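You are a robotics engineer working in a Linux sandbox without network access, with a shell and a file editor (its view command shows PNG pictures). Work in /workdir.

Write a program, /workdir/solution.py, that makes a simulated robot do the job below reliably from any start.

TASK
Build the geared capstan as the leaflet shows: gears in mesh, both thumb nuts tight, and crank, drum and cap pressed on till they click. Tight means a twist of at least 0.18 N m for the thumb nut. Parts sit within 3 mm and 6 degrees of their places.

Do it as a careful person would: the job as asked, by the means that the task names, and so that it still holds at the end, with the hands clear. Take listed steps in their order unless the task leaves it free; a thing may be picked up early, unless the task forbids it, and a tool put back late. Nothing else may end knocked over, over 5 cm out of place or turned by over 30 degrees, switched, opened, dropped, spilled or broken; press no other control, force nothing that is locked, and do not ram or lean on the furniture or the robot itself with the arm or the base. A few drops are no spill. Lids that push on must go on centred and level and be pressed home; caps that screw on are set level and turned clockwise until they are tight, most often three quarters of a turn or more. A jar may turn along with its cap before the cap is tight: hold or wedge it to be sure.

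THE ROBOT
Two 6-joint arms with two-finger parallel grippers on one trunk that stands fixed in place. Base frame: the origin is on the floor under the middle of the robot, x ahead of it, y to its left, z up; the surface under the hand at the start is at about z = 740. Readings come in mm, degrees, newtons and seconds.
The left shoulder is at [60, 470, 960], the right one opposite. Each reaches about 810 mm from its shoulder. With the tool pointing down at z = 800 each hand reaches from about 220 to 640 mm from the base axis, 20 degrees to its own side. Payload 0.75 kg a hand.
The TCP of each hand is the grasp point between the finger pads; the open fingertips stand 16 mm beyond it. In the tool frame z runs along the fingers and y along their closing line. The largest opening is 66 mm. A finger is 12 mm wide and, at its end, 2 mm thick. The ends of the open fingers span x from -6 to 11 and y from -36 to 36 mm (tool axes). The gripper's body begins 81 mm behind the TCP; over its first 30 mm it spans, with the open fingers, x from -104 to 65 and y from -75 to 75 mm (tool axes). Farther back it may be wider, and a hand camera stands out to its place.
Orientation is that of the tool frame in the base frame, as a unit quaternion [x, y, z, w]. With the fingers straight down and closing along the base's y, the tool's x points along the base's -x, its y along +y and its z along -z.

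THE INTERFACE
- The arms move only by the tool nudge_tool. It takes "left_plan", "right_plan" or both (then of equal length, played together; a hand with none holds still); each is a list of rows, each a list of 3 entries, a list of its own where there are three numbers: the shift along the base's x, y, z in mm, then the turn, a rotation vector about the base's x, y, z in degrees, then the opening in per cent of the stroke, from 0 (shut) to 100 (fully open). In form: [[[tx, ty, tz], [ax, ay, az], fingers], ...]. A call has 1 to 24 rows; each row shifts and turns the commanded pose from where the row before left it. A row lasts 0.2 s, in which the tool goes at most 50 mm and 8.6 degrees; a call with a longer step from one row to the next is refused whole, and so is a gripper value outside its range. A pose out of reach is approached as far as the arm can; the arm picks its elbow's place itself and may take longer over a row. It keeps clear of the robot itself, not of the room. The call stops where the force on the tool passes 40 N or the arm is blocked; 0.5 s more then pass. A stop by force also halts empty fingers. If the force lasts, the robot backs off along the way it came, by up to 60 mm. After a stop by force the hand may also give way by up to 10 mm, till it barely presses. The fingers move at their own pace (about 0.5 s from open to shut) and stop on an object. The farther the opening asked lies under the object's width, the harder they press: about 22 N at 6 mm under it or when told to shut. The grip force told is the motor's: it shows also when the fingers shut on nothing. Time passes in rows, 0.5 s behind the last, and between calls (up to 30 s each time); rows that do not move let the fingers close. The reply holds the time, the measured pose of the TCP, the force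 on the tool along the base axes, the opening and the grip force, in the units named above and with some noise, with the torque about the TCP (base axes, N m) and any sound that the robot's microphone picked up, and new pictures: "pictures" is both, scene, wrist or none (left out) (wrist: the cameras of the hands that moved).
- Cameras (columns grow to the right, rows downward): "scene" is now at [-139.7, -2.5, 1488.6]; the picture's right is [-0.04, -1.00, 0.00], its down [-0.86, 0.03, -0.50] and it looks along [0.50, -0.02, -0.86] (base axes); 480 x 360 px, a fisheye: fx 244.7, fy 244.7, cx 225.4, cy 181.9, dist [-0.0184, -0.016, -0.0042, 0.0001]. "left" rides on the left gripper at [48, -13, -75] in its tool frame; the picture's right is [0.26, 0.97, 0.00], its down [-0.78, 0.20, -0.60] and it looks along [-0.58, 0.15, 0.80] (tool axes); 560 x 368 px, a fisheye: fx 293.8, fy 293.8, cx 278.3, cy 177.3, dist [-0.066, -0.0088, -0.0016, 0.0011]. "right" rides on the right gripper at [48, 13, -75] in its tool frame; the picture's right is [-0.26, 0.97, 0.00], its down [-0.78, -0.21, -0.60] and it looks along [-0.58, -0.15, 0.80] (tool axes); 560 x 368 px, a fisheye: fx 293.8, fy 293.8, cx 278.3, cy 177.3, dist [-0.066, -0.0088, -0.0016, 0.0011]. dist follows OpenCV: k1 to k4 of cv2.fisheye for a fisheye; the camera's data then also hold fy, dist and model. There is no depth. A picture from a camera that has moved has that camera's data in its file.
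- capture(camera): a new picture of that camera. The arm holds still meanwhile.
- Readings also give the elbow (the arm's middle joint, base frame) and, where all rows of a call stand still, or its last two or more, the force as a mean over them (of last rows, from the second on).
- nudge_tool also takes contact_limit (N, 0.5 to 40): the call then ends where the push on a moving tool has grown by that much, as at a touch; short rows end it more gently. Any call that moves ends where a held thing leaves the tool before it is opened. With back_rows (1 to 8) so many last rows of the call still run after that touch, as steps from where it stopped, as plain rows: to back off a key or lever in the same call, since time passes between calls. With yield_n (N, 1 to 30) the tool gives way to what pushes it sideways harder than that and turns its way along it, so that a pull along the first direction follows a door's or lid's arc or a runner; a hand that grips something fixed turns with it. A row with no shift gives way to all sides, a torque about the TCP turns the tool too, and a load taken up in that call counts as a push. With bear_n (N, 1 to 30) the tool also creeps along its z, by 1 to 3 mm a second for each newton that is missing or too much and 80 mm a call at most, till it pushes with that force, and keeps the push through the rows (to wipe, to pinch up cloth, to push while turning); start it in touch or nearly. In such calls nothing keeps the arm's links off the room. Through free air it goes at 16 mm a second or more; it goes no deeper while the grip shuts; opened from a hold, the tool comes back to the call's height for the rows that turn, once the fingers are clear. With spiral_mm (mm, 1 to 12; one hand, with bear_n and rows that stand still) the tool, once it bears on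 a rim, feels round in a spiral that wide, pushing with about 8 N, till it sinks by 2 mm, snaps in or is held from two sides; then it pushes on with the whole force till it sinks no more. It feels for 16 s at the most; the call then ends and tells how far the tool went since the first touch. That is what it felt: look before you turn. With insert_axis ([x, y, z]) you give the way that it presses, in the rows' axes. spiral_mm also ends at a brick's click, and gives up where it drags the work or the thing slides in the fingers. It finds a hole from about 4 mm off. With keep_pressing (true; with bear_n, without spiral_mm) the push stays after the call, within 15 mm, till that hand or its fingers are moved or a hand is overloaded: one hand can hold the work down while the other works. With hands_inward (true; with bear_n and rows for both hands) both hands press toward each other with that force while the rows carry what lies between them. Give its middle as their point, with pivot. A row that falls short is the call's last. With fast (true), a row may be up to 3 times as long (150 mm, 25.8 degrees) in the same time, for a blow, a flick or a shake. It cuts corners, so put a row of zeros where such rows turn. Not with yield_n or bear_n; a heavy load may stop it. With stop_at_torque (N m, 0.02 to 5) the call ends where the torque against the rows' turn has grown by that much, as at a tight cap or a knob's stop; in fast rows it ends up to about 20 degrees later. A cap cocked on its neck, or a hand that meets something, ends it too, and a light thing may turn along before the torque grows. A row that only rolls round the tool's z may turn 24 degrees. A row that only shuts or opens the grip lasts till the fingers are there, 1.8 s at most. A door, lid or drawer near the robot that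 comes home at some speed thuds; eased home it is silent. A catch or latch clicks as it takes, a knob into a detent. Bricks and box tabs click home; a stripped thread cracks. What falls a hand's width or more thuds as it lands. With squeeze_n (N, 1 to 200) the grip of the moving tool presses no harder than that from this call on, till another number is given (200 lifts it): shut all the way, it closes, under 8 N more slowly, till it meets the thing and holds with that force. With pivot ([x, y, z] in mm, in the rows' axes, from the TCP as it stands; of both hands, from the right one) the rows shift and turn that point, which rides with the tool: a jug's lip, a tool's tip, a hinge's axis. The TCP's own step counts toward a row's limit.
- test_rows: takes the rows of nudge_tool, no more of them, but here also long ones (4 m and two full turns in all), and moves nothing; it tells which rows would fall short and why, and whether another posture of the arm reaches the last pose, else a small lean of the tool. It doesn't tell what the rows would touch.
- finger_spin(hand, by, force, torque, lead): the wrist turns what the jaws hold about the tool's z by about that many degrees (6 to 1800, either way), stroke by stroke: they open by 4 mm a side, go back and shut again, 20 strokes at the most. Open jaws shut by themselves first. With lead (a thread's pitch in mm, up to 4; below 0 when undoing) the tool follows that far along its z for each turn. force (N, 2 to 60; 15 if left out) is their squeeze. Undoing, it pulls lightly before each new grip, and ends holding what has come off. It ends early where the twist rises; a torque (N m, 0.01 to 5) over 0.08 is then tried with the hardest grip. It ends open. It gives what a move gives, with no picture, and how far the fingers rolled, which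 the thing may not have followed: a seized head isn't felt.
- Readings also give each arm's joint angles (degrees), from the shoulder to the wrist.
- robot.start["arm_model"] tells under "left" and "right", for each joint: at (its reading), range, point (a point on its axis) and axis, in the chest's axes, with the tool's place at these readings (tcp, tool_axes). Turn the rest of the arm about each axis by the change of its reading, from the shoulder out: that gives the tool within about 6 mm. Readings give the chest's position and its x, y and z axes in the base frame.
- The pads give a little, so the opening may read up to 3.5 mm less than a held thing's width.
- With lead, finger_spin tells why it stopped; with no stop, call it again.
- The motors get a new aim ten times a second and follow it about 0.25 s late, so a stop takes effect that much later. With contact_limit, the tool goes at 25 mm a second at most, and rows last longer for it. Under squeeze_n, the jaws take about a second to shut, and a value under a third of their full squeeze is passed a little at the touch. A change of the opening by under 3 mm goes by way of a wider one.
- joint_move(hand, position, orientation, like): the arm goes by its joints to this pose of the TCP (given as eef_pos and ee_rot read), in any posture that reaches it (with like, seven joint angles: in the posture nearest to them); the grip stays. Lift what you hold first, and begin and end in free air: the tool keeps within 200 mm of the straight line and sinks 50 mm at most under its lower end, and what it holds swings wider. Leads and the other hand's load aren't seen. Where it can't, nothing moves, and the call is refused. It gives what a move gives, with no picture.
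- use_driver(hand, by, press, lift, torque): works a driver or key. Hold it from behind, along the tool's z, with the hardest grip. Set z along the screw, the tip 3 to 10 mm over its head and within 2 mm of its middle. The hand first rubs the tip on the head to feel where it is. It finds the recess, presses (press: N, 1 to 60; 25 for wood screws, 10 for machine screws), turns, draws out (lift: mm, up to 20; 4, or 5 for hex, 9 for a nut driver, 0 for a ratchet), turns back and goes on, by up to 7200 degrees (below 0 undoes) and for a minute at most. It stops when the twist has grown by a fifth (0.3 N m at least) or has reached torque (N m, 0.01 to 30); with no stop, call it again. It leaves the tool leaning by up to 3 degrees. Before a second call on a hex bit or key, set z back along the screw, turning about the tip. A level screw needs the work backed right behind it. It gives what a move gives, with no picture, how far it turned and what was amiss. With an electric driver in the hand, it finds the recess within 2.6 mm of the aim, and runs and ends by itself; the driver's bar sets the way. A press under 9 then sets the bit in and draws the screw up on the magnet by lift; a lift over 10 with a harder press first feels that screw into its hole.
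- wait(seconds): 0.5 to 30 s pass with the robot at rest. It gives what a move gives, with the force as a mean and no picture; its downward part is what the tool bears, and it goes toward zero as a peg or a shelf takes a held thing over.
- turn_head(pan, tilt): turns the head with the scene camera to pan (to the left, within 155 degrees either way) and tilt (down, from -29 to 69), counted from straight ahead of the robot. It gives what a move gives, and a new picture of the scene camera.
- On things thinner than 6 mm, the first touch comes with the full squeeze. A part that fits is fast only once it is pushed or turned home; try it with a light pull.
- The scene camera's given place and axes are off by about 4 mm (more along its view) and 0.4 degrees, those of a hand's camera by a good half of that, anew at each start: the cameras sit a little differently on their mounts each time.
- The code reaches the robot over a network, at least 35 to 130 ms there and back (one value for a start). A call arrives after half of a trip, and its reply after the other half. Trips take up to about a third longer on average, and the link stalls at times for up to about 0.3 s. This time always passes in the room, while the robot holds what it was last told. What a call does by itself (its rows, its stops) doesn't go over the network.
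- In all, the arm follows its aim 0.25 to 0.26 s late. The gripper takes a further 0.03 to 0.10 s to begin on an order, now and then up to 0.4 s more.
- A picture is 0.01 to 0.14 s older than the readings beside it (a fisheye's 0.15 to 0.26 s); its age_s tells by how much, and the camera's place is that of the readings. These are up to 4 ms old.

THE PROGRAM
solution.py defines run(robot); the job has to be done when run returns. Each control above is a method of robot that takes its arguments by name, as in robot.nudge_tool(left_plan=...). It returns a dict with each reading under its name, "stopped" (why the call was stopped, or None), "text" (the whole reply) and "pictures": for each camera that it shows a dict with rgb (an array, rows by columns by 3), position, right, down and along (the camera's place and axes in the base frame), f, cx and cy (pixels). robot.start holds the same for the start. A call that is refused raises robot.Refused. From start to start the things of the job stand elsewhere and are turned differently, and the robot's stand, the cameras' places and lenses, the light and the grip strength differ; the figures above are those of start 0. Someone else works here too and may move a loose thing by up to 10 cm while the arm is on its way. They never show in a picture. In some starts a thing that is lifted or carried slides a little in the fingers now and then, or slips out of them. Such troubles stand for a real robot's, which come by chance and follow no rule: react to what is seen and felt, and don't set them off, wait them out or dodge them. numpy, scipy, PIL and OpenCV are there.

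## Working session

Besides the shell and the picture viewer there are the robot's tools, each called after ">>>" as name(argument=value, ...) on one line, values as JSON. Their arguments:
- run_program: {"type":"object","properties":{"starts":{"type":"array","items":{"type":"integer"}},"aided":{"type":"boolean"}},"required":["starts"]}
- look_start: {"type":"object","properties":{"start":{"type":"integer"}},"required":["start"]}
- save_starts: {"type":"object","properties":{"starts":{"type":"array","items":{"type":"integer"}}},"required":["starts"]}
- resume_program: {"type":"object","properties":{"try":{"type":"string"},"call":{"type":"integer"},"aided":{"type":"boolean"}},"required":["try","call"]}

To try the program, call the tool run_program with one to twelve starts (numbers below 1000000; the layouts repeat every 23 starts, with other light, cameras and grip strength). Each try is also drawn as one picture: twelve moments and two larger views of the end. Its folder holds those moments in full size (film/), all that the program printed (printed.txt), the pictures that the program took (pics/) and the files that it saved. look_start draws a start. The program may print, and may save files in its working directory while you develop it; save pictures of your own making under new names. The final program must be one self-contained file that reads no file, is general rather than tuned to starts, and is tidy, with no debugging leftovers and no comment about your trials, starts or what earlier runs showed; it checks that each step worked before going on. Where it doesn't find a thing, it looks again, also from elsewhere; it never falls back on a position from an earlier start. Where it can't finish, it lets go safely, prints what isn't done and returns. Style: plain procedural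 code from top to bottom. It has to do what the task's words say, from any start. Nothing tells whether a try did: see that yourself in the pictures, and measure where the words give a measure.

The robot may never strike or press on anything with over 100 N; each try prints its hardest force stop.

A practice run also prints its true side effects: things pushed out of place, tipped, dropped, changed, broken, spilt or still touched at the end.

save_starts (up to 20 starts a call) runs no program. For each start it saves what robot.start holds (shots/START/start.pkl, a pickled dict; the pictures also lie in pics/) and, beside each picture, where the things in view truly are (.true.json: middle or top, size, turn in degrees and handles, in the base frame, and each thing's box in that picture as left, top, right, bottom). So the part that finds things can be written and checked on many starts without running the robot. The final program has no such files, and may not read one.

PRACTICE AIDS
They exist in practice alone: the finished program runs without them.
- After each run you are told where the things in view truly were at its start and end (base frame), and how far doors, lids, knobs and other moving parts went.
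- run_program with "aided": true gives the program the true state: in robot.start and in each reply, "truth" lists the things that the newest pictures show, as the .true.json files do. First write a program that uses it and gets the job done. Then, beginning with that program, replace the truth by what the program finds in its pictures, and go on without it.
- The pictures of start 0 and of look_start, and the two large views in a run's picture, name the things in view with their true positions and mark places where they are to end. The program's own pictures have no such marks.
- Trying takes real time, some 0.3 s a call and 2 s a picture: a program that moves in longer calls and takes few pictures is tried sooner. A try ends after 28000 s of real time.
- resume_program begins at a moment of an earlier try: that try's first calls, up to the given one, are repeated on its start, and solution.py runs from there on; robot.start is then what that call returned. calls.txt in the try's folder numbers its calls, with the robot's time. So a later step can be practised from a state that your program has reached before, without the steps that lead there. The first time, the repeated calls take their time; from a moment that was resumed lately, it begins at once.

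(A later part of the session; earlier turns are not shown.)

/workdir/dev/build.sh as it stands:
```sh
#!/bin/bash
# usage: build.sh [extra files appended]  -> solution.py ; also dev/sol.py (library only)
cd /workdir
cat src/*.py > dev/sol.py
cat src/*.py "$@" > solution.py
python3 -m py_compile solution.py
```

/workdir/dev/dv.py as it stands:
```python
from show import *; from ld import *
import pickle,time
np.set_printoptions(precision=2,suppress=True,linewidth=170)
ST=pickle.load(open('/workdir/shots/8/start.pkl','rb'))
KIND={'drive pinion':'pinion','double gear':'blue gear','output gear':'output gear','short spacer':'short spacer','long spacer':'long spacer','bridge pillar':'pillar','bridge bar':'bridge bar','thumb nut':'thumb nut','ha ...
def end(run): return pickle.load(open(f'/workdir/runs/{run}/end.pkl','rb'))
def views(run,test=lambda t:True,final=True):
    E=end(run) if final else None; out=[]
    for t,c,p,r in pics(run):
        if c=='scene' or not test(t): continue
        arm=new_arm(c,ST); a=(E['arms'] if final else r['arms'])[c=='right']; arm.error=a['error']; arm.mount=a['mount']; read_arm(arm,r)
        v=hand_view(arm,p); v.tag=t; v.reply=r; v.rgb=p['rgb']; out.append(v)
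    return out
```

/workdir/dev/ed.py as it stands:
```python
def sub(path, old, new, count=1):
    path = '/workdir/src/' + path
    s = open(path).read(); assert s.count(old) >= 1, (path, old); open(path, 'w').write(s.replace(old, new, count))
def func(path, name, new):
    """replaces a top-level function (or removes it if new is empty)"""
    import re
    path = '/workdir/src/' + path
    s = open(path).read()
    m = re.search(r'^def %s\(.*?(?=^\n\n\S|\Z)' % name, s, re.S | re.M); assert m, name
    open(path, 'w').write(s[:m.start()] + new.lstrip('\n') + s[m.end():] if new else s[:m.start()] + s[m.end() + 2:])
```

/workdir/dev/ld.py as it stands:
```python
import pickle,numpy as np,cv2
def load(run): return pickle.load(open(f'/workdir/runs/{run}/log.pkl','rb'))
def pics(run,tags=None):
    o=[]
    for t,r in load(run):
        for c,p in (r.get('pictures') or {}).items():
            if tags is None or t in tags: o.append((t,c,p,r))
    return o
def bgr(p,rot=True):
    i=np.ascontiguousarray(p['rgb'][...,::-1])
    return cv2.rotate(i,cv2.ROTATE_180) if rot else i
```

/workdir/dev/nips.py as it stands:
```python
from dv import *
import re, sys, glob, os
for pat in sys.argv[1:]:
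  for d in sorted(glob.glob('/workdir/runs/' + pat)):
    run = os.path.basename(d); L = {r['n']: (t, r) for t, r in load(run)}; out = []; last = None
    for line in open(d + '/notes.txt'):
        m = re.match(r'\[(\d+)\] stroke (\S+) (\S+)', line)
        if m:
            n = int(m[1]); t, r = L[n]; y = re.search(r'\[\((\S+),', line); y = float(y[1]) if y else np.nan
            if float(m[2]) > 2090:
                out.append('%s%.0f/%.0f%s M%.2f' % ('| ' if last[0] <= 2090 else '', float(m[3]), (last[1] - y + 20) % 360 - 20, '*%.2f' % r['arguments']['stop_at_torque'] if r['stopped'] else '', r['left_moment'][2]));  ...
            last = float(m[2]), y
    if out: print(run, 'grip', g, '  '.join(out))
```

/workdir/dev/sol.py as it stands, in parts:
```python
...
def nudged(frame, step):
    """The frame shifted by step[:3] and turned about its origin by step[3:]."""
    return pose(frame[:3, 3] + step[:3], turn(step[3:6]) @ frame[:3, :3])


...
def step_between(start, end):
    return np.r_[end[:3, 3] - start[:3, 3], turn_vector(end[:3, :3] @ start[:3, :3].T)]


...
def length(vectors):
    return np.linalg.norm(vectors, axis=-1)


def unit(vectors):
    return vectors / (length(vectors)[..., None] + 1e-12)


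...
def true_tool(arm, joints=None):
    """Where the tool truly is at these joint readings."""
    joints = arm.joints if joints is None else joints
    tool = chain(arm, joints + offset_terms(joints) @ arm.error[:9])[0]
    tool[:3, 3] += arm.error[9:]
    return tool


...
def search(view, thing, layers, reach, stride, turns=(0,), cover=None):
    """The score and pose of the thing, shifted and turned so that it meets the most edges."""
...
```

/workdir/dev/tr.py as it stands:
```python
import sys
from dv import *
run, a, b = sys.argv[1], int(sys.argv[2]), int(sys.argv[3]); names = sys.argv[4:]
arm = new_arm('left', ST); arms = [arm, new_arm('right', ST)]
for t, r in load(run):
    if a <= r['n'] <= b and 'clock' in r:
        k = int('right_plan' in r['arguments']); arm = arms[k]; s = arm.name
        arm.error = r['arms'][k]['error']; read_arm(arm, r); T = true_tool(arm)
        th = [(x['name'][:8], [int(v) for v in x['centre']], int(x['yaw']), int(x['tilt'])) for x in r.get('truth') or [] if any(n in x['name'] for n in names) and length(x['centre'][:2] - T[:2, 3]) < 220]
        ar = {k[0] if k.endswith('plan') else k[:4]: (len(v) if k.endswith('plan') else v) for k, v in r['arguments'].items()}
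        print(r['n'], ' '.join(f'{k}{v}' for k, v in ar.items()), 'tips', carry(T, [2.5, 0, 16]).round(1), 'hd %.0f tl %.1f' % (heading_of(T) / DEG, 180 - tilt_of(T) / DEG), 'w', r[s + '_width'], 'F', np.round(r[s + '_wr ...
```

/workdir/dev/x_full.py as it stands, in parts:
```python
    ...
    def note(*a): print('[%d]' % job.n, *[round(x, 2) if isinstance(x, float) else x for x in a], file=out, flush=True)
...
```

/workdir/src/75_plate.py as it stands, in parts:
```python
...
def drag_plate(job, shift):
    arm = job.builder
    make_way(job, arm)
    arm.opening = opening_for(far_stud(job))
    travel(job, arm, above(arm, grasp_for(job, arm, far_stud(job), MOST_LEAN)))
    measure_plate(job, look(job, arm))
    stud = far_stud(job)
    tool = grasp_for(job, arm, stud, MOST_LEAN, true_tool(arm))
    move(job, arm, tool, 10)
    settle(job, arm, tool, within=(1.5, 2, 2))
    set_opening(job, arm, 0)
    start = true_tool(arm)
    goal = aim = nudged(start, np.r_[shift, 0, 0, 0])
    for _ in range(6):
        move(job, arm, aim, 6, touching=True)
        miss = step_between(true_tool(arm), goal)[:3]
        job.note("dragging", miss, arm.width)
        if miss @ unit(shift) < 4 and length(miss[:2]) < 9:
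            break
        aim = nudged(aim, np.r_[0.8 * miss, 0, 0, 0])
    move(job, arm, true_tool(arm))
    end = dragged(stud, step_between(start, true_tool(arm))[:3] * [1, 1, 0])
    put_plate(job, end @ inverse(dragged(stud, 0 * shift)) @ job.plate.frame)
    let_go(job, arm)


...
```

```bash
cd /workdir/dev; python3 moved.py 028_start126 028_start129 028_start119 028_start140; awk '/===== bridge bar/,/===== thumb/' ../runs/028_start126/notes.txt | cut -c1-210 | head -70; grep -l "out of reach" ../runs/028*/*.txt; python3 - <<'E'
from ld import *
import collections
for run in ['028_start126','028_start129','028_start119','028_start140']:
    C=collections.Counter()
    for t,r in load(run):
        for l in r['text'].split('\n'):
            if not l.startswith(('left_','right_','chest','head','clock','left joints','truth')): C[l[:90]]+=1
    print(run, C.most_common(12))
E
```

```text
028_start126
   74 -> 75 ready drum cap [393.  21. 748.] [384.  25. 748.] 10 tilt 0 hand 113 73
   74 -> 75 ready capstan bedplate [494. 100. 775.] [468. 121. 775.] 33 tilt 0 hand 106 106
   76 -> 77 ready capstan bedplate [466. 125. 775.] [481. 150. 775.] 29 tilt 0 hand 106 105
   153 -> 154 blue gear double gear [643. 286. 750.] [626. 346. 750.] 62 tilt 0 hand 66 90
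   669 -> 669 crank folded blue t-shirt [141. 750. 771.] [149. 754. 750.] 23 tilt 0 hand 430 444
   669 -> 670 crank folded blue t-shirt [149. 754. 750.] [141. 750. 771.] 23 tilt 0 hand 444 430
   670 -> 670 crank folded blue t-shirt [141. 750. 771.] [149. 754. 750.] 23 tilt 0 hand 430 444
   670 -> 671 crank folded blue t-shirt [149. 754. 750.] [141. 750. 771.] 23 tilt 0 hand 444 430
   675 -> 675 crank folded blue t-shirt [141. 750. 771.] [149. 754. 750.] 23 tilt 0 hand 430 444
   527 -> 678 crank long spacer [468.  98. 763.] [459. 100. 763.] 9 tilt 0 hand 97 198
   507 -> 682 crank short spacer [476. 133. 757.] [469. 135. 757.] 7 tilt 0 hand 323 222
   675 -> 703 drum folded blue t-shirt [149. 754. 750.] [141. 750. 771.] 23 tilt 0 hand 444 431
028_start129
   68 -> 69 ready capstan bedplate [445. 100. 775.] [428. 111. 775.] 20 tilt 0 hand 102 101
   71 -> 72 ready capstan bedplate [430. 115. 775.] [438. 126. 775.] 14 tilt 0 hand 101 101
   79 -> 80 short spacer short spacer [485. 294. 745.] [555. 357. 745.] 94 tilt 0 hand 57 104
   549 -> 731 drum bridge pillar [426.  27. 769.] [416.  28. 769.] 10 tilt 0 hand 85 301
   396 -> 746 drum long spacer [432.  72. 763.] [423.  74. 763.] 9 tilt 0 hand 179 182
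028_start119
   65 -> 66 ready capstan bedplate [445. 100. 775.] [429. 113. 775.] 21 tilt 0 hand 96 95
   68 -> 69 ready capstan bedplate [427. 117. 775.] [433. 122. 775.] 8 tilt 0 hand 96 95
   481 -> 665 drum long spacer [428.  72. 763.] [421.  73. 763.] 7 tilt 0 hand 100 128
   695 -> 696 cap drum cap [292. -21. 748.] [284. -71. 748.] 51 tilt 0 hand 508 78
028_start140
   71 -> 72 ready capstan bedplate [445. 100. 775.] [429. 115. 775.] 22 tilt 0 hand 97 96
   75 -> 76 ready capstan bedplate [430. 118. 775.] [435. 125. 775.] 9 tilt 0 hand 96 97
   509 -> 509 thumb nut folded blue t-shirt [ 92. 750. 771.] [ 99. 754. 750.] 22 tilt 0 hand 436 449
   509 -> 510 thumb nut folded blue t-shirt [ 99. 754. 750.] [ 92. 750. 771.] 22 tilt 0 hand 449 436
   510 -> 510 thumb nut folded blue t-shirt [ 92. 750. 771.] [ 99. 754. 750.] 22 tilt 0 hand 436 449
   510 -> 676 crank folded blue t-shirt [ 99. 754. 750.] [ 92. 750. 771.] 22 tilt 0 hand 449 437
[318] ===== bridge bar 543.8
[318] checkpoint
[320] hover bridge bar 0.96 0.9 [-0.68 -2.31  0.  ]
[323] at grasp bridge bar 0.79 0.4 [-0.57  0.22  0.47] [ 0.39 -0.92 -0.35 -0.32 -0.16  0.2 ]
[324] width 29.4
[327] held bridge bar 0.85 [-0.67  0.05  0.68  0.23 -0.35  0.02]
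[327] plate 1.0 0.46 104.82 [-0.63  0.17  0.02  0.    0.03 -0.18]
[332] seek t 562.0 [-0.48  0.82 68.29] F [-2.7, 0.1, 4.2] M [0.05, 0.07, 0.09] w 29.4  []
[333] seek t 564.6 [-0.94  0.58 64.19] F [-2.9, 3.0, -0.2] M [-0.19, -0.19, 0.11] w 29.4  []
[334] slide t 565.6 [-0.71  0.36 54.93] F [4.5, -2.5, 3.3] M [0.0, 0.13, -0.02] w 29.4  []
[335] slide t 566.6 [-0.47  0.34 53.04] F [2.4, -1.4, 12.9] M [0.2, 0.19, -0.01] w 29.4  []
[336] slide t 567.6 [-0.47  0.34 53.04] F [1.6, -0.8, 13.0] M [0.2, 0.17, -0.06] w 29.4  []
[337] slide t 570.2 [-0.72  0.35 52.77] F [-1.7, 1.3, 6.2] M [0.03, -0.16, 0.34] w 29.5  []
[338] slide t 572.8 [-0.68  1.22 51.74] F [-2.2, 0.9, 6.8] M [-0.04, -0.21, 0.25] w 29.5  []
[339] slide t 575.4 [-0.78  0.47 49.93] F [2.6, -2.1, 7.2] M [-0.01, -0.16, 0.29] w 29.5  []
[340] slide t 576.4 [-0.73  0.55 49.77] F [3.0, -3.3, 10.4] M [0.33, 0.05, 0.12] w 29.4  []
[341] slide t 579.0 [-0.7   0.43 49.46] F [1.9, -2.0, 6.0] M [0.02, -0.18, 0.25] w 29.4  []
[342] slide t 581.6 [-0.73  0.39 48.5 ] F [2.5, -2.3, 8.1] M [0.09, -0.08, 0.3] w 29.5  []
[346] plate 0.92 0.85 419.99 [-0.29 -0.07 -0.31  0.02  0.    0.16]
[346] on pin bridge bar 0.98 792.05 [-0.47  1.06  7.44]
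[346] SETBACK the bridge bar sits too high
[349] plate 0.98 0.95 397.22 [ 1.08  1.32  0.25  0.11 -0.09  0.06]
[351] plate 0.97 0.89 434.53 [-1.23 -1.16 -1.02 -0.14  0.02 -0.1 ]
[351] on pin bridge bar 0.97 796.53 [-0.47  0.84  7.45]
[355] at grasp bridge bar 0.87 0.0 [-0.22  0.99  0.3 ] [ 0.5   1.1  -0.13 -0.14 -0.36  0.37]
[356] width 29.4
[357] slide t 603.8 [ 0.27  0.79 53.57] F [-1.0, 1.5, 15.7] M [0.2, 0.27, -0.06] w 29.4  []
[358] slide t 606.4 [-1.05  0.91 46.04] F [3.3, -2.1, 0.6] M [-0.02, -0.22, 0.26] w 29.4  []
[362] plate 0.93 0.85 438.89 [ 0.04  0.39 -0.23  0.03 -0.03  0.24]
[362] on pin bridge bar 0.98 756.79 [-0.49  0.99  0.02]
[362] ===== thumb nut 611.5
028_start126 [("right joints allow a turn about the tool's z of: [130.0, -220.0]", 35), ("right joints allow a turn about the tool's z of: [140.0, -200.0]", 30), ("right joints allow a turn about the tool's z of: [130.0, -210.0]", 15), ("right joints allow a turn about the tool's z of: [240.0, -100.0]", 6), ("right joints allow a turn about the tool's z of: [170.0, -180.0]", 6), ("right joints allow a turn about the tool's z of: [140.0, -210.0]", 5), ("right joints allow a turn about the tool's z of: [170.0, -170.0]", 4), ('heard: snap', 3), ("right joints allow a turn about the tool's z of: [160.0, -180.0]", 2), ("right joints allow a turn about the tool's z of: [110.0, -230.0]", 2), ("right joints allow a turn about the tool's z of: [250.0, -100.0]", 2), ("right joints allow a turn about the tool's z of: [190.0, -150.0]", 2)]
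028_start129 [("right joints allow a turn about the tool's z of: [130.0, -210.0]", 41), ("right joints allow a turn about the tool's z of: [140.0, -200.0]", 22), ("right joints allow a turn about the tool's z of: [130.0, -220.0]", 21), ("right joints allow a turn about the tool's z of: [120.0, -220.0]", 17), ("right joints allow a turn about the tool's z of: [110.0, -230.0]", 9), ("right joints allow a turn about the tool's z of: [140.0, -210.0]", 9), ("right joints allow a turn about the tool's z of: [160.0, -180.0]", 5), ("right joints allow a turn about the tool's z of: [170.0, -180.0]", 5), ("right joints allow a turn about the tool's z of: [170.0, -170.0]", 4), ("right joints allow a turn about the tool's z of: [190.0, -150.0]", 4), ('stopped in row 3 (left hand): the torque grew by the amount asked; the commanded pose is n', 3), ('heard: snap', 3)]
028_start119 [("right joints allow a turn about the tool's z of: [130.0, -210.0]", 26), ("right joints allow a turn about the tool's z of: [130.0, -220.0]", 21), ("right joints allow a turn about the tool's z of: [120.0, -220.0]", 9), ("right joints allow a turn about the tool's z of: [160.0, -180.0]", 8), ("right joints allow a turn about the tool's z of: [140.0, -210.0]", 7), ("right joints allow a turn about the tool's z of: [110.0, -240.0]", 7), ("right joints allow a turn about the tool's z of: [100.0, -250.0]", 5), ("right joints allow a turn about the tool's z of: [170.0, -170.0]", 4), ("right joints allow a turn about the tool's z of: [140.0, -200.0]", 4), ("right joints allow a turn about the tool's z of: [190.0, -160.0]", 4), ('heard: snap', 3), ("right joints allow a turn about the tool's z of: [110.0, -230.0]", 2)]
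028_start140 [("right joints allow a turn about the tool's z of: [130.0, -210.0]", 23), ("right joints allow a turn about the tool's z of: [170.0, -170.0]", 22), ("right joints allow a turn about the tool's z of: [90.0, -260.0]", 14), ("right joints allow a turn about the tool's z of: [140.0, -200.0]", 13), ("right joints allow a turn about the tool's z of: [160.0, -180.0]", 10), ("right joints allow a turn about the tool's z of: [110.0, -230.0]", 9), ("right joints allow a turn about the tool's z of: [280.0, -70.0]", 8), ("right joints allow a turn about the tool's z of: [300.0, -40.0]", 8), ("right joints allow a turn about the tool's z of: [160.0, -190.0]", 8), ("right joints allow a turn about the tool's z of: [70.0, -270.0]", 7), ("right joints allow a turn about the tool's z of: [110.0, -240.0]", 7), ("right joints allow a turn about the tool's z of: [130.0, -220.0]", 5)]
```

```bash
cd /workdir/dev; python3 tr.py 028_start129 350 360 thumb | cut -c1-220; python3 - <<'E'
from ed import *
sub('75_plate.py','''        miss = step_between(true_tool(arm), goal)[:3]
        job.note("dragging", miss, arm.width)
        if miss @ unit(shift) < 4 and length(miss[:2]) < 9:
            break
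        aim = nudged(aim, np.r_[0.8 * miss, 0, 0, 0])
''','''        miss = step_between(true_tool(arm), goal)[:3]
        short = miss @ unit(shift)
        job.note("dragging", miss, arm.width)
        if short < 4 and length(miss[:2]) < 14:
            break
        aim = nudged(aim, np.r_[0.4 * (miss + short * unit(shift)), 0, 0, 0])
''')
E
python3 - <<'E'
import json,glob
P={}
for s in range(23):
    try:
        T=json.load(open(glob.glob(f'/workdir/shots/{s}/pics/*scene.true.json')[0]))
    except Exception as e: print(s,e); continue
    T=T if isinstance(T,list) else T.get('things',T)
    P[s]=[t.get('centre') or t.get('middle') for t in T if 'bedplate' in t['name']]
print(P)
E
cd /workdir; dev/build.sh dev/x_common.py dev/x_full.py
```

```text
350 r1 pictwrist tips [340.4 -84.7 785.4] hd 10 tl 0.3 w 46.1 F [2 0 4] ('thumb nu', [346, -84, 747], -134, 0) ('thumb nu', [385, -239, 747], -56, 0) 
351 r1 tips [341.4 -88.4 763.2] hd 10 tl 0.2 w 46.1 F [0 1 4] ('thumb nu', [346, -84, 747], -134, 0) ('thumb nu', [385, -239, 747], -56, 0) 
352 r3 tips [340.5 -86.6 743.3] hd 10 tl 0.5 w 46.1 F [-5 -7  2] ('thumb nu', [346, -84, 747], -134, 0) ('thumb nu', [385, -239, 747], -56, 0) 
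353 r1 tips [339.3 -86.5 742.1] hd 10 tl 0.2 w 46.1 F [ 7  8 -5] ('thumb nu', [346, -84, 747], -134, 0) ('thumb nu', [385, -239, 747], -56, 0) 
354 r1 pictwrist tips [339.1 -86.5 742.2] hd 10 tl 0.2 w 46.1 F [ 8  8 -5] ('thumb nu', [346, -84, 747], -134, 0) ('thumb nu', [385, -239, 747], -56, 0) 
355 r2 tips [339.  -86.7 742.3] hd 10 tl 0.2 w 24.8 F [7 8 0] ('thumb nu', [345, -84, 747], -134, 0) ('thumb nu', [385, -239, 747], -56, 0) 
356 r4 tips [339.6 -85.  773.5] hd 10 tl 0.4 w 0.0 F [ 1  0 -5] ('thumb nu', [349, -88, 747], -127, 1) ('thumb nu', [385, -239, 747], -56, 0) 
357 r2 tips [338.9 -84.3 775.4] hd 10 tl 0.1 w 44.6 F [-1  0 -6] ('thumb nu', [349, -88, 747], -127, 0) ('thumb nu', [385, -239, 747], -56, 0) 
358 r8 tips [338.5 -85.3 832.6] hd 10 tl 0.1 w 44.6 F [ 0  0 -5] ('thumb nu', [349, -88, 747], -127, 0) ('thumb nu', [385, -239, 747], -56, 0) 
359 r17 tips [ 267.8 -441.9 1010.7] hd 0 tl 0.2 w 44.6 F [6 2 2] 
360 l17 tips [397.7 115.4 878.3] hd -13 tl 0.4 w 65.9 F [-7  9  0] ('thumb nu', [349, -88, 747], -127, 0) 
{0: [[445.0, 100.0, 775.0]], 1: [[445.0, 100.0, 775.0]], 2: [[445.0, 100.0, 775.0]], 3: [[445.0, 100.0, 775.0]], 4: [[445.0, 100.0, 775.0]], 5: [[495.0, 150.0, 775.0]], 6: [[545.0, 200.0, 775.0]], 7: [[445.0, 200.0, 775.0]], 8: [[445.0, 100.0, 775.0]], 9: [[445.0, 100.0, 775.0]], 10: [[445.0, 100.0, 775.0]], 11: [[495.0, 100.0, 775.0]], 12: [[445.0, 100.0, 775.0]], 13: [[445.0, 100.0, 775.0]], 14: [[445.0, 100.0, 775.0]], 15: [[445.0, 100.0, 775.0]], 16: [[445.0, 100.0, 775.0]], 17: [[445.0, 100.0, 775.0]], 18: [[495.0, 150.0, 775.0]], 19: [[495.0, 100.0, 775.0]], 20: [[445.0, 100.0, 775.0]], 21: [[495.0, 150.0, 775.0]], 22: [[445.0, 150.0, 775.0]]}
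```

```bash
cd /workdir; grep -H -B4 "slipped" runs/*/notes.txt | cut -c1-190 | head -60; grep -H "held " runs/02[2-8]*/notes.txt | python3 -c "
import sys,re,numpy as np
for l in sys.stdin:
    m=re.search(r'held (.*) (\d\S*) \[(.*)\]',l)
    if not m: continue
    v=np.array(m[3].split(),float)
    if np.linalg.norm(v[:3])>2.5 or np.abs(v[3:]).max()>4 or float(m[2])<0.55: print(l.strip()[5:150])
" | tail -40
```

```text
runs/026_start26/notes.txt-[350] checkpoint
runs/026_start26/notes.txt-[352] hover thumb nut 0.73 0.47 [-2.36  0.97 -0.43]
runs/026_start26/notes.txt-[355] at grasp thumb nut 0.75 0.41 [-0.16 -0.11 -0.86] [ 0.31  0.96 -0.63  0.09 -0.17  0.23]
runs/026_start26/notes.txt-[356] width 24.7
runs/026_start26/notes.txt:[357] SETBACK the thumb nut has slipped out of the fingers
--
runs/028_start129/notes.txt-[347] checkpoint
runs/028_start129/notes.txt-[350] hover thumb nut 0.88 0.84 [-0.41 -0.18  0.22]
runs/028_start129/notes.txt-[354] at grasp thumb nut 0.84 0.74 [ 0.31  0.01 -0.22] [-0.2   0.1  -0.27  0.13 -0.18  0.11]
runs/028_start129/notes.txt-[355] width 24.8
runs/028_start129/notes.txt:[356] SETBACK the thumb nut has slipped out of the fingers
023_start24/notes.txt:[515] held thumb nut 0.77 [-1.31  0.57  1.42 -0.23  4.24  3.76]
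023_start26/notes.txt:[314] held bridge bar 0.84 [ 0.12  0.01  3.84  0.11 -0.24 -0.2 ]
023_start29/notes.txt:[762] held cap 0.62 [-0.11  0.48 -1.33 -0.03  1.27  4.76]
023_start29/notes.txt:[778] held cap 0.2 [ 0.79 -0.09 -0.53  0.01  0.24 -0.02]
023_start34/notes.txt:[178] held blue gear 0.66 [-0.37 -0.02 -0.03 -0.39 -0.1  -4.96]
023_start34/notes.txt:[743] held cap 0.91 [ 4.28 -0.3  -4.21  0.16  2.    0.96]
024_start24/notes.txt:[341] held thumb nut 0.64 [-1.59 -0.31  1.75  0.14  1.07 -4.16]
024_start24/notes.txt:[484] held thumb nut 0.83 [-2.54 -0.39  1.91  0.07 -0.02 -2.56]
024_start24/notes.txt:[503] held thumb nut 0.84 [-1.2   0.45  1.4  -0.35  2.47  4.71]
024_start24/notes.txt:[709] held cap 0.74 [-2.41 -0.06 -2.83  0.01 -1.75 -0.35]
026_start121/notes.txt:[373] held thumb nut 0.66 [-1.75 -0.96  0.38  0.02  7.7  -1.87]
026_start121/notes.txt:[388] held thumb nut 0.72 [-2.06  0.22  2.44 -0.11  0.34  3.25]
026_start121/notes.txt:[528] held thumb nut 0.74 [-1.57  0.26  2.1  -0.05  1.07  1.93]
026_start121/notes.txt:[658] held crank 0.82 [ 2.   -0.18  0.42 -0.56  4.51 -1.13]
026_start136/notes.txt:[210] held yellow gear 0.64 [-1.14  0.07  3.67 -0.7  -0.86 -0.72]
026_start136/notes.txt:[354] held thumb nut 0.68 [-3.69 -0.64  5.72 -0.23  2.21 -4.94]
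026_start26/notes.txt:[141] held pinion 0.87 [-1.02 -0.07  0.35  0.2  -0.13  7.96]
026_start26/notes.txt:[202] held yellow gear 0.66 [ 0.06 -0.04 -0.34 -0.01 -0.22 -4.26]
026_start26/notes.txt:[414] held thumb nut 0.8 [-2.08  0.28  2.49 -0.1   0.12  2.4 ]
026_start26/notes.txt:[831] held cap 0.52 [-2.55  0.11  3.8   0.04 -2.56 -1.61]
028_start119/notes.txt:[321] held thumb nut 0.63 [-2.1  -0.25  2.47  0.07  1.46 -1.3 ]
028_start126/notes.txt:[122] held long spacer 0.49 [-0.71 -0.12  1.2   0.14  1.65 -0.54]
028_start129/notes.txt:[397] held thumb nut 0.85 [ 0.56 -0.17  3.18  0.14  3.48 -2.57]
028_start129/notes.txt:[550] held thumb nut 0.87 [ 0.27  0.06  0.21  0.1   4.47 -0.28]
028_start140/notes.txt:[693] held crank 0.91 [ 0.65 -0.08  4.12 -0.1   0.04 -0.66]
028_start140/notes.txt:[754] held cap 0.97 [-4.49 -0.2   0.57  0.07 -3.67 -1.45]
```

>>> run_program(starts=[143,145,146,147,148,157], aided=true)

```text
start 143: the program ran to its end; ended at 1234 s after 721 calls; force stops 0; side effects: none; picture: runs/029_start143/film.png
truly, at the start (base frame, mm): drive pinion middle [378.0, 428.0, 766.0], turned 17.0 degrees; double gear middle [594.0, 300.0, 750.0], turned 15.0 degrees; double gear middle [410.0, -125.0, 750.0], turned -131.0 degrees; output gear middle [624.0, 93.0, 755.0], turned 50.0 degrees; short spacer middle [321.0, 440.0, 745.0], turned 115.0 degrees; long spacer middle [380.0, 507.0, 751.0], turned -27.0 degrees; bridge pillar middle [280.0, 304.0, 757.0], turned 18.0 degrees; bridge pillar middle [395.0, 385.0, 757.0], turned -118.0 degrees; bridge bar middle [367.0, 188.0, 744.0], turned -91.0 degrees; thumb nut middle [494.0, -4.0, 747.0], turned -80.0 degrees; thumb nut middle [533.0, -267.0, 747.0], turned 124.0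 degrees; hand crank middle [588.0, -40.0, 754.0], turned -139.0 degrees; capstan drum middle [619.0, -208.0, 763.0], turned 22.0 degrees; drum cap middle [365.0, -5.0, 748.0], turned -95.0 degrees; launch motor middle [321.0, -310.0, 750.0], turned -96.0 degrees; launch battery middle [395.0, -320.0, 750.0], turned -86.0 degrees
truly, at the end (base frame, mm): drive pinion middle [484.0, 211.0, 778.0], turned -88.0 degrees; double gear middle [479.0, 175.0, 762.0], turned -119.0 degrees; double gear middle [475.0, 139.0, 773.0], turned 156.0 degrees; output gear middle [470.0, 103.0, 789.0], turned -45.0 degrees; long spacer middle [470.0, 104.0, 763.0], turned -173.0 degrees; bridge bar middle [476.0, 158.0, 790.0], turned -98.0 degrees; thumb nut middle [490.0, 256.0, 802.0], turned 158.0 degrees; thumb nut middle [464.0, 58.0, 802.0], turned 74.0 degrees; hand crank middle [484.0, 211.0, 812.0], turned 153.0 degrees; capstan drum middle [470.0, 103.0, 820.0], turned -34.0 degrees; drum cap middle [470.0, 103.0, 844.0], turned -170.0 degrees; steering servo middle [315.0, -400.0, 753.0], turned -82.0 degrees; trim weight middle [395.0, -415.0, 748.0], turned -95.0 degrees; launch motor middle [321.0, -310.0, 750.0], turned -96.0 degrees; main deck middle [345.0, -585.0, 758.0], turned -88.0 degrees; launch battery middle [395.0, -320.0, 750.0], turned -86.0 degrees
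Setback: the pinion is not where it was.
built

start 145: the program ran to its end; ended at 1200 s after 702 calls; force stops 0; side effects: none; picture: runs/029_start145/film.png
truly, at the start (base frame, mm): drive pinion middle [578.0, 256.0, 766.0], turned 82.0 degrees; double gear middle [442.0, 393.0, 750.0], turned 114.0 degrees; double gear middle [299.0, -168.0, 750.0], turned -117.0 degrees; output gear middle [506.0, 19.0, 755.0], turned 65.0 degrees; short spacer middle [388.0, 472.0, 745.0], turned -85.0 degrees; long spacer middle [523.0, 352.0, 751.0], turned -134.0 degrees; bridge pillar middle [365.0, 313.0, 757.0], turned 116.0 degrees; bridge pillar middle [310.0, 435.0, 757.0], turned 106.0 degrees; bridge bar middle [287.0, 146.0, 744.0], turned -62.0 degrees; thumb nut middle [368.0, 358.0, 747.0], turned -124.0 degrees; thumb nut middle [557.0, 130.0, 747.0], turned 163.0 degrees; hand crank middle [533.0, 182.0, 754.0], turned -180.0 degrees; capstan drum middle [565.0, -59.0, 763.0], turned -119.0 degrees; drum cap middle [246.0, -89.0, 748.0], turned -160.0 degrees; launch motor middle [270.0, -261.0, 750.0], turned -96.0 degrees; launch battery middle [345.0, -270.0, 750.0], turned -86.0 degrees
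truly, at the end (base frame, mm): double gear middle [437.0, 220.0, 762.0], turned 6.0 degrees; double gear middle [435.0, 184.0, 773.0], turned -175.0 degrees; output gear middle [434.0, 148.0, 789.0], turned -36.0 degrees; long spacer middle [433.0, 148.0, 763.0], turned 113.0 degrees; bridge pillar middle [431.0, 102.0, 769.0], turned -23.0 degrees; bridge bar middle [436.0, 203.0, 790.0], turned -93.0 degrees; thumb nut middle [441.0, 302.0, 802.0], turned 101.0 degrees; thumb nut middle [431.0, 102.0, 802.0], turned 79.0 degrees; hand crank middle [439.0, 256.0, 812.0], turned 78.0 degrees; capstan drum middle [434.0, 148.0, 820.0], turned 173.0 degrees; drum cap middle [434.0, 148.0, 844.0], turned -84.0 degrees; steering servo middle [265.0, -350.0, 753.0], turned -82.0 degrees; main deck middle [295.0, -535.0, 758.0], turned -88.0 degrees; trim weight middle [345.0, -365.0, 748.0], turned -95.0 degrees; launch motor middle [270.0, -261.0, 750.0], turned -96.0 degrees; launch battery middle [345.0, -270.0, 750.0], turned -86.0 degrees
built

start 146: the program ran to its end; ended at 1347 s after 780 calls; force stops 0; side effects: none; picture: runs/029_start146/film.png
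truly, at the start (base frame, mm): drive pinion middle [413.0, 479.0, 766.0], turned 143.0 degrees; double gear middle [271.0, 341.0, 750.0], turned -67.0 degrees; double gear middle [643.0, -102.0, 750.0], turned -96.0 degrees; output gear middle [344.0, -83.0, 755.0], turned 125.0 degrees; short spacer middle [347.0, 207.0, 745.0], turned 117.0 degrees; long spacer middle [409.0, 363.0, 751.0], turned -129.0 degrees; bridge pillar middle [520.0, 133.0, 757.0], turned -34.0 degrees; bridge pillar middle [327.0, 422.0, 757.0], turned -36.0 degrees; bridge bar middle [288.0, 135.0, 744.0], turned -90.0 degrees; thumb nut middle [591.0, -309.0, 747.0], turned 4.0 degrees; thumb nut middle [343.0, 56.0, 747.0], turned -12.0 degrees; hand crank middle [448.0, -242.0, 754.0], turned 2.0 degrees; capstan drum middle [456.0, -133.0, 763.0], turned -96.0 degrees; drum cap middle [526.0, -101.0, 748.0], turned -37.0 degrees; capstan bedplate middle [445.0, 100.0, 775.0], turned -90.0 degrees; launch battery middle [345.0, -370.0, 750.0], turned -86.0 degrees
truly, at the end (base frame, mm): double gear middle [436.0, 150.0, 762.0], turned -162.0 degrees; double gear middle [431.0, 114.0, 773.0], turned 142.0 degrees; output gear middle [426.0, 78.0, 789.0], turned 159.0 degrees; long spacer middle [426.0, 78.0, 763.0], turned 113.0 degrees; bridge pillar middle [420.0, 33.0, 769.0], turned -131.0 degrees; bridge bar middle [433.0, 133.0, 790.0], turned -97.0 degrees; thumb nut middle [420.0, 33.0, 802.0], turned -72.0 degrees; thumb nut middle [446.0, 231.0, 802.0], turned -114.0 degrees; hand crank middle [440.0, 186.0, 812.0], turned -51.0 degrees; capstan drum middle [426.0, 78.0, 820.0], turned -158.0 degrees; drum cap middle [426.0, 78.0, 844.0], turned -113.0 degrees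; steering servo middle [265.0, -450.0, 753.0], turned -82.0 degrees; launch motor middle [270.0, -361.0, 750.0], turned -96.0 degrees; trim weight middle [345.0, -465.0, 748.0], turned -95.0 degrees; launch battery middle [345.0, -370.0, 750.0], turned -86.0 degrees; deck bollard middle [440.0, -450.0, 750.0], turned -90.0 degrees
built

start 147: the program ran to its end; ended at 1324 s after 785 calls; force stops 0; side effects: none; picture: runs/029_start147/film.png
truly, at the start (base frame, mm): drive pinion middle [599.0, 80.0, 766.0], turned -143.0 degrees; double gear middle [384.0, 366.0, 750.0], turned -48.0 degrees; double gear middle [309.0, -92.0, 750.0], turned 174.0 degrees; output gear middle [544.0, -83.0, 755.0], turned -48.0 degrees; short spacer middle [339.0, 94.0, 745.0], turned -101.0 degrees; long spacer middle [274.0, 324.0, 751.0], turned 159.0 degrees; bridge pillar middle [647.0, 307.0, 757.0], turned -96.0 degrees; bridge pillar middle [265.0, 369.0, 757.0], turned -38.0 degrees; bridge bar middle [271.0, 171.0, 744.0], turned -91.0 degrees; thumb nut middle [355.0, -164.0, 747.0], turned -158.0 degrees; thumb nut middle [244.0, -82.0, 747.0], turned -165.0 degrees; hand crank middle [416.0, -103.0, 754.0], turned -101.0 degrees; capstan drum middle [536.0, -160.0, 763.0], turned 116.0 degrees; drum cap middle [418.0, -331.0, 748.0], turned 167.0 degrees; capstan bedplate middle [445.0, 100.0, 775.0], turned -90.0 degrees; launch battery middle [345.0, -370.0, 750.0], turned -86.0 degrees
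truly, at the end (base frame, mm): drive pinion middle [434.0, 171.0, 778.0], turned 101.0 degrees; double gear middle [428.0, 135.0, 762.0], turned -169.0 degrees; double gear middle [422.0, 100.0, 773.0], turned 111.0 degrees; output gear middle [416.0, 65.0, 789.0], turned -113.0 degrees; bridge pillar middle [408.0, 20.0, 769.0], turned 149.0 degrees; bridge bar middle [425.0, 119.0, 790.0], turned -100.0 degrees; thumb nut middle [408.0, 19.0, 802.0], turned -73.0 degrees; thumb nut middle [442.0, 216.0, 802.0], turned -111.0 degrees; hand crank middle [434.0, 171.0, 812.0], turned -161.0 degrees; capstan drum middle [416.0, 65.0, 820.0], turned 69.0 degrees; drum cap middle [416.0, 65.0, 844.0], turned 179.0 degrees; steering servo middle [265.0, -450.0, 753.0], turned -82.0 degrees; launch motor middle [270.0, -361.0, 750.0], turned -96.0 degrees; trim weight middle [345.0, -465.0, 748.0], turned -95.0 degrees; launch battery middle [345.0, -370.0, 750.0], turned -86.0 degrees; deck bollard middle [440.0, -450.0, 750.0], turned -90.0 degrees
Setback: the bridge bar has slipped out of the fingers.
Setback: the thumb nut has slipped out of the fingers.
Setback: the thumb nut is not where it was.
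built

start 148: the program ran to its end; ended at 1342 s after 731 calls; force stops 0; side effects: none; picture: runs/029_start148/film.png
truly, at the start (base frame, mm): drive pinion middle [243.0, 319.0, 766.0], turned -24.0 degrees; double gear middle [576.0, 261.0, 750.0], turned 3.0 degrees; double gear middle [535.0, 62.0, 750.0], turned -165.0 degrees; output gear middle [377.0, -240.0, 755.0], turned -73.0 degrees; short spacer middle [464.0, 317.0, 745.0], turned 92.0 degrees; long spacer middle [463.0, 391.0, 751.0], turned 15.0 degrees; bridge pillar middle [279.0, 256.0, 757.0], turned -140.0 degrees; bridge pillar middle [435.0, 263.0, 757.0], turned -43.0 degrees; bridge bar middle [290.0, 100.0, 744.0], turned 115.0 degrees; thumb nut middle [255.0, -214.0, 747.0], turned 95.0 degrees; thumb nut middle [514.0, -237.0, 747.0], turned -66.0 degrees; hand crank middle [518.0, -137.0, 754.0], turned -14.0 degrees; capstan drum middle [536.0, -67.0, 763.0], turned 164.0 degrees; drum cap middle [418.0, -150.0, 748.0], turned 23.0 degrees; capstan bedplate middle [445.0, 100.0, 775.0], turned -90.0 degrees; launch battery middle [345.0, -370.0, 750.0], turned -86.0 degrees
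truly, at the end (base frame, mm): double gear middle [419.0, 134.0, 762.0], turned -116.0 degrees; double gear middle [411.0, 99.0, 773.0], turned 114.0 degrees; output gear middle [402.0, 64.0, 789.0], turned 146.0 degrees; bridge pillar middle [391.0, 20.0, 769.0], turned 146.0 degrees; bridge bar middle [415.0, 117.0, 790.0], turned 76.0 degrees; thumb nut middle [439.0, 213.0, 802.0], turned 64.0 degrees; thumb nut middle [391.0, 19.0, 802.0], turned -154.0 degrees; hand crank middle [428.0, 169.0, 812.0], turned -111.0 degrees; capstan drum middle [402.0, 64.0, 820.0], turned 78.0 degrees; drum cap middle [402.0, 64.0, 844.0], turned -62.0 degrees; steering servo middle [265.0, -450.0, 753.0], turned -82.0 degrees; launch motor middle [270.0, -361.0, 750.0], turned -96.0 degrees; trim weight middle [345.0, -465.0, 748.0], turned -95.0 degrees; launch battery middle [345.0, -370.0, 750.0], turned -86.0 degrees; deck bollard middle [440.0, -450.0, 750.0], turned -90.0 degrees; deck bollard middle [440.0, -370.0, 750.0], turned -90.0 degrees
Setback: the thumb nut has slipped out of the fingers.
built

start 157: the program ran to its end; ended at 1308 s after 745 calls; force stops 0; side effects: none; picture: runs/029_start157/film.png
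truly, at the start (base frame, mm): drive pinion middle [606.0, 60.0, 766.0], turned -40.0 degrees; double gear middle [323.0, 493.0, 750.0], turned 48.0 degrees; double gear middle [513.0, -163.0, 750.0], turned 58.0 degrees; output gear middle [397.0, -271.0, 755.0], turned 144.0 degrees; short spacer middle [510.0, 293.0, 745.0], turned -82.0 degrees; long spacer middle [386.0, 75.0, 751.0], turned 35.0 degrees; bridge pillar middle [595.0, 287.0, 757.0], turned -129.0 degrees; bridge pillar middle [423.0, 26.0, 757.0], turned 66.0 degrees; bridge bar middle [355.0, 227.0, 744.0], turned 72.0 degrees; thumb nut middle [312.0, 49.0, 747.0], turned 111.0 degrees; thumb nut middle [338.0, -78.0, 747.0], turned -24.0 degrees; hand crank middle [524.0, -313.0, 754.0], turned -81.0 degrees; capstan drum middle [415.0, -174.0, 763.0], turned -99.0 degrees; drum cap middle [310.0, -246.0, 748.0], turned -160.0 degrees; capstan bedplate middle [495.0, 100.0, 775.0], turned -90.0 degrees; launch motor middle [321.0, -360.0, 750.0], turned -96.0 degrees
truly, at the end (base frame, mm): double gear middle [459.0, 135.0, 762.0], turned -130.0 degrees; double gear middle [447.0, 102.0, 773.0], turned -54.0 degrees; output gear middle [433.0, 68.0, 789.0], turned 68.0 degrees; bridge pillar middle [416.0, 25.0, 769.0], turned 104.0 degrees; bridge bar middle [453.0, 119.0, 790.0], turned -111.0 degrees; thumb nut middle [489.0, 212.0, 802.0], turned -8.0 degrees; thumb nut middle [417.0, 25.0, 802.0], turned -131.0 degrees; hand crank middle [472.0, 169.0, 812.0], turned -113.0 degrees; capstan drum middle [433.0, 68.0, 820.0], turned -161.0 degrees; drum cap middle [433.0, 68.0, 844.0], turned 119.0 degrees; steering servo middle [315.0, -450.0, 753.0], turned -82.0 degrees; launch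 motor middle [321.0, -360.0, 750.0], turned -96.0 degrees; trim weight middle [395.0, -465.0, 748.0], turned -95.0 degrees; launch battery middle [395.0, -370.0, 750.0], turned -86.0 degrees; main deck middle [345.0, -635.0, 758.0], turned -88.0 degrees; deck bollard middle [490.0, -450.0, 750.0], turned -90.0 degrees
built
```

```bash
cd /workdir/dev; for r in ../runs/029_*; do echo == $r; grep -B3 -E "SETBACK|!!|in the way|TROUBLE" $r/notes.txt | cut -c1-170; done; python3 nips.py '029_*'
```

```text
== ../runs/029_start143
[124] ===== pinion 245.8
[124] checkpoint
[127] hover pinion 0.0 0.0 [-14.87  -7.48   0.  ]
[127] SETBACK the pinion is not where it was
--
[713] seek t 1219.2 [ -2.48 -53.12  97.8 ] F [1.4, -2.3, 4.2] M [0.02, 0.08, -0.1] w 20.6  []
[714] press t 1221.8 [ -2.36 -52.93  96.28] F [2.1, -2.2, 6.8] M [-0.07, -0.12, -0.06] w 20.6  []
[715] press t 1224.4 [ -0.57 -52.79  95.43] F [2.8, -2.8, 11.0] M [-0.02, -0.19, -0.16] w 20.6  ['heard: snap']
[716] !! ['heard: pop'] None
== ../runs/029_start145
== ../runs/029_start146
== ../runs/029_start147
[324] hover bridge bar 0.97 0.91 [ 1.44 -0.45 -1.57]
[327] at grasp bridge bar 0.91 0.82 [ 0.39 -0.2  -1.46] [ 1.1   0.19 -0.2   0.03 -0.03 -0.13]
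[328] width 29.4
[330] !! [] stopped in row 8 (left hand): the held thing left the tool; the commanded pose is now the measured one
[330] SETBACK the bridge bar has slipped out of the fingers
--
[515] hover thumb nut 0.91 0.82 [-1.16  1.01 -0.26]
[519] at grasp thumb nut 0.71 0.65 [-0.06 -0.84 -0.73] [-0.74 -0.97 -0.04 -0.45 -0.16 -0.03]
[520] width 24.8
[521] SETBACK the thumb nut has slipped out of the fingers
--
[533] is crank 0.66 [ 413.82 -100.92]
[533] is thumb nut 0.46 [290.71 -20.09]
[535] hover thumb nut 0.02 0.0 [-17.91  -3.92   0.02]
[535] SETBACK the thumb nut is not where it was
== ../runs/029_start148
[317] hover thumb nut 0.9 0.45 [ 3.66 -3.47 -0.02]
[320] at grasp thumb nut 0.82 0.77 [-0.19  0.44 -0.09] [-0.13 -0.02 -0.37 -0.3   0.05 -0.01]
[321] width 24.1
[323] !! [] stopped in row 9 (right hand): the held thing left the tool; the commanded pose is now the measured one
[323] SETBACK the thumb nut has slipped out of the fingers
== ../runs/029_start157
[66] is thumb nut 0.36 [310.55  51.2 ]
[66] checkpoint
[66] drag 21.76 [-63.33  25.87   0.  ]
[66] in the way pillar
029_start143 grip 32.5 | 98/93*0.14 M-0.37  11/1*0.14 M-0.30  15/3 M0.46  15/1 M0.40  | 104/102*0.14 M-0.33  21/5*0.14 M-0.37  16/1 M0.23  15/0 M0.23
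029_start145 grip 33.1 | 98/98*0.14 M-0.28  2/4*0.14 M-0.35  15/6 M0.57  15/1 M0.53  | 184/182 M0.08  114/110 M0.32  6/5*0.14 M-0.38  5/-2*0.14 M-0.31  15/8 M0.48  16/0 M0.44
029_start146 grip 23.4 | 96/100*0.14 M-0.28  7/2*0.14 M-0.34  15/1 M0.42  14/0 M0.45  | 125/119*0.14 M-0.21  6/3*0.14 M-0.34  15/3 M0.47  15/1 M0.43
029_start147 grip 29.1 | 184/181 M0.16  110/105 M0.34  24/8 M0.17  10/5*0.14 M-0.12  10/0*0.14 M-0.15  16/1 M0.32  15/0 M0.42  | 97/95*0.14 M-0.31  9/2*0.14 M-0.36  15/1 M0.41  15/0 M0.42
029_start148 grip 33.2 | 91/91*0.14 M-0.35  9/6*0.14 M-0.47  14/0 M0.56  14/0 M0.46  | 109/105*0.14 M-0.31  3/4*0.14 M-0.29  15/5 M0.31  15/5 M0.48
029_start157 grip 31.6 | 115/115*0.14 M-0.24  24/0 M0.34  24/0 M0.29  2/1*0.14 M-0.20  2/0*0.14 M-0.27  15/0 M0.30  15/0 M0.32  | 115/111 M0.30  10/11*0.14 M-0.27  11/0*0.14 M-0.28  15/2 M0.50  15/0 M0.47
```

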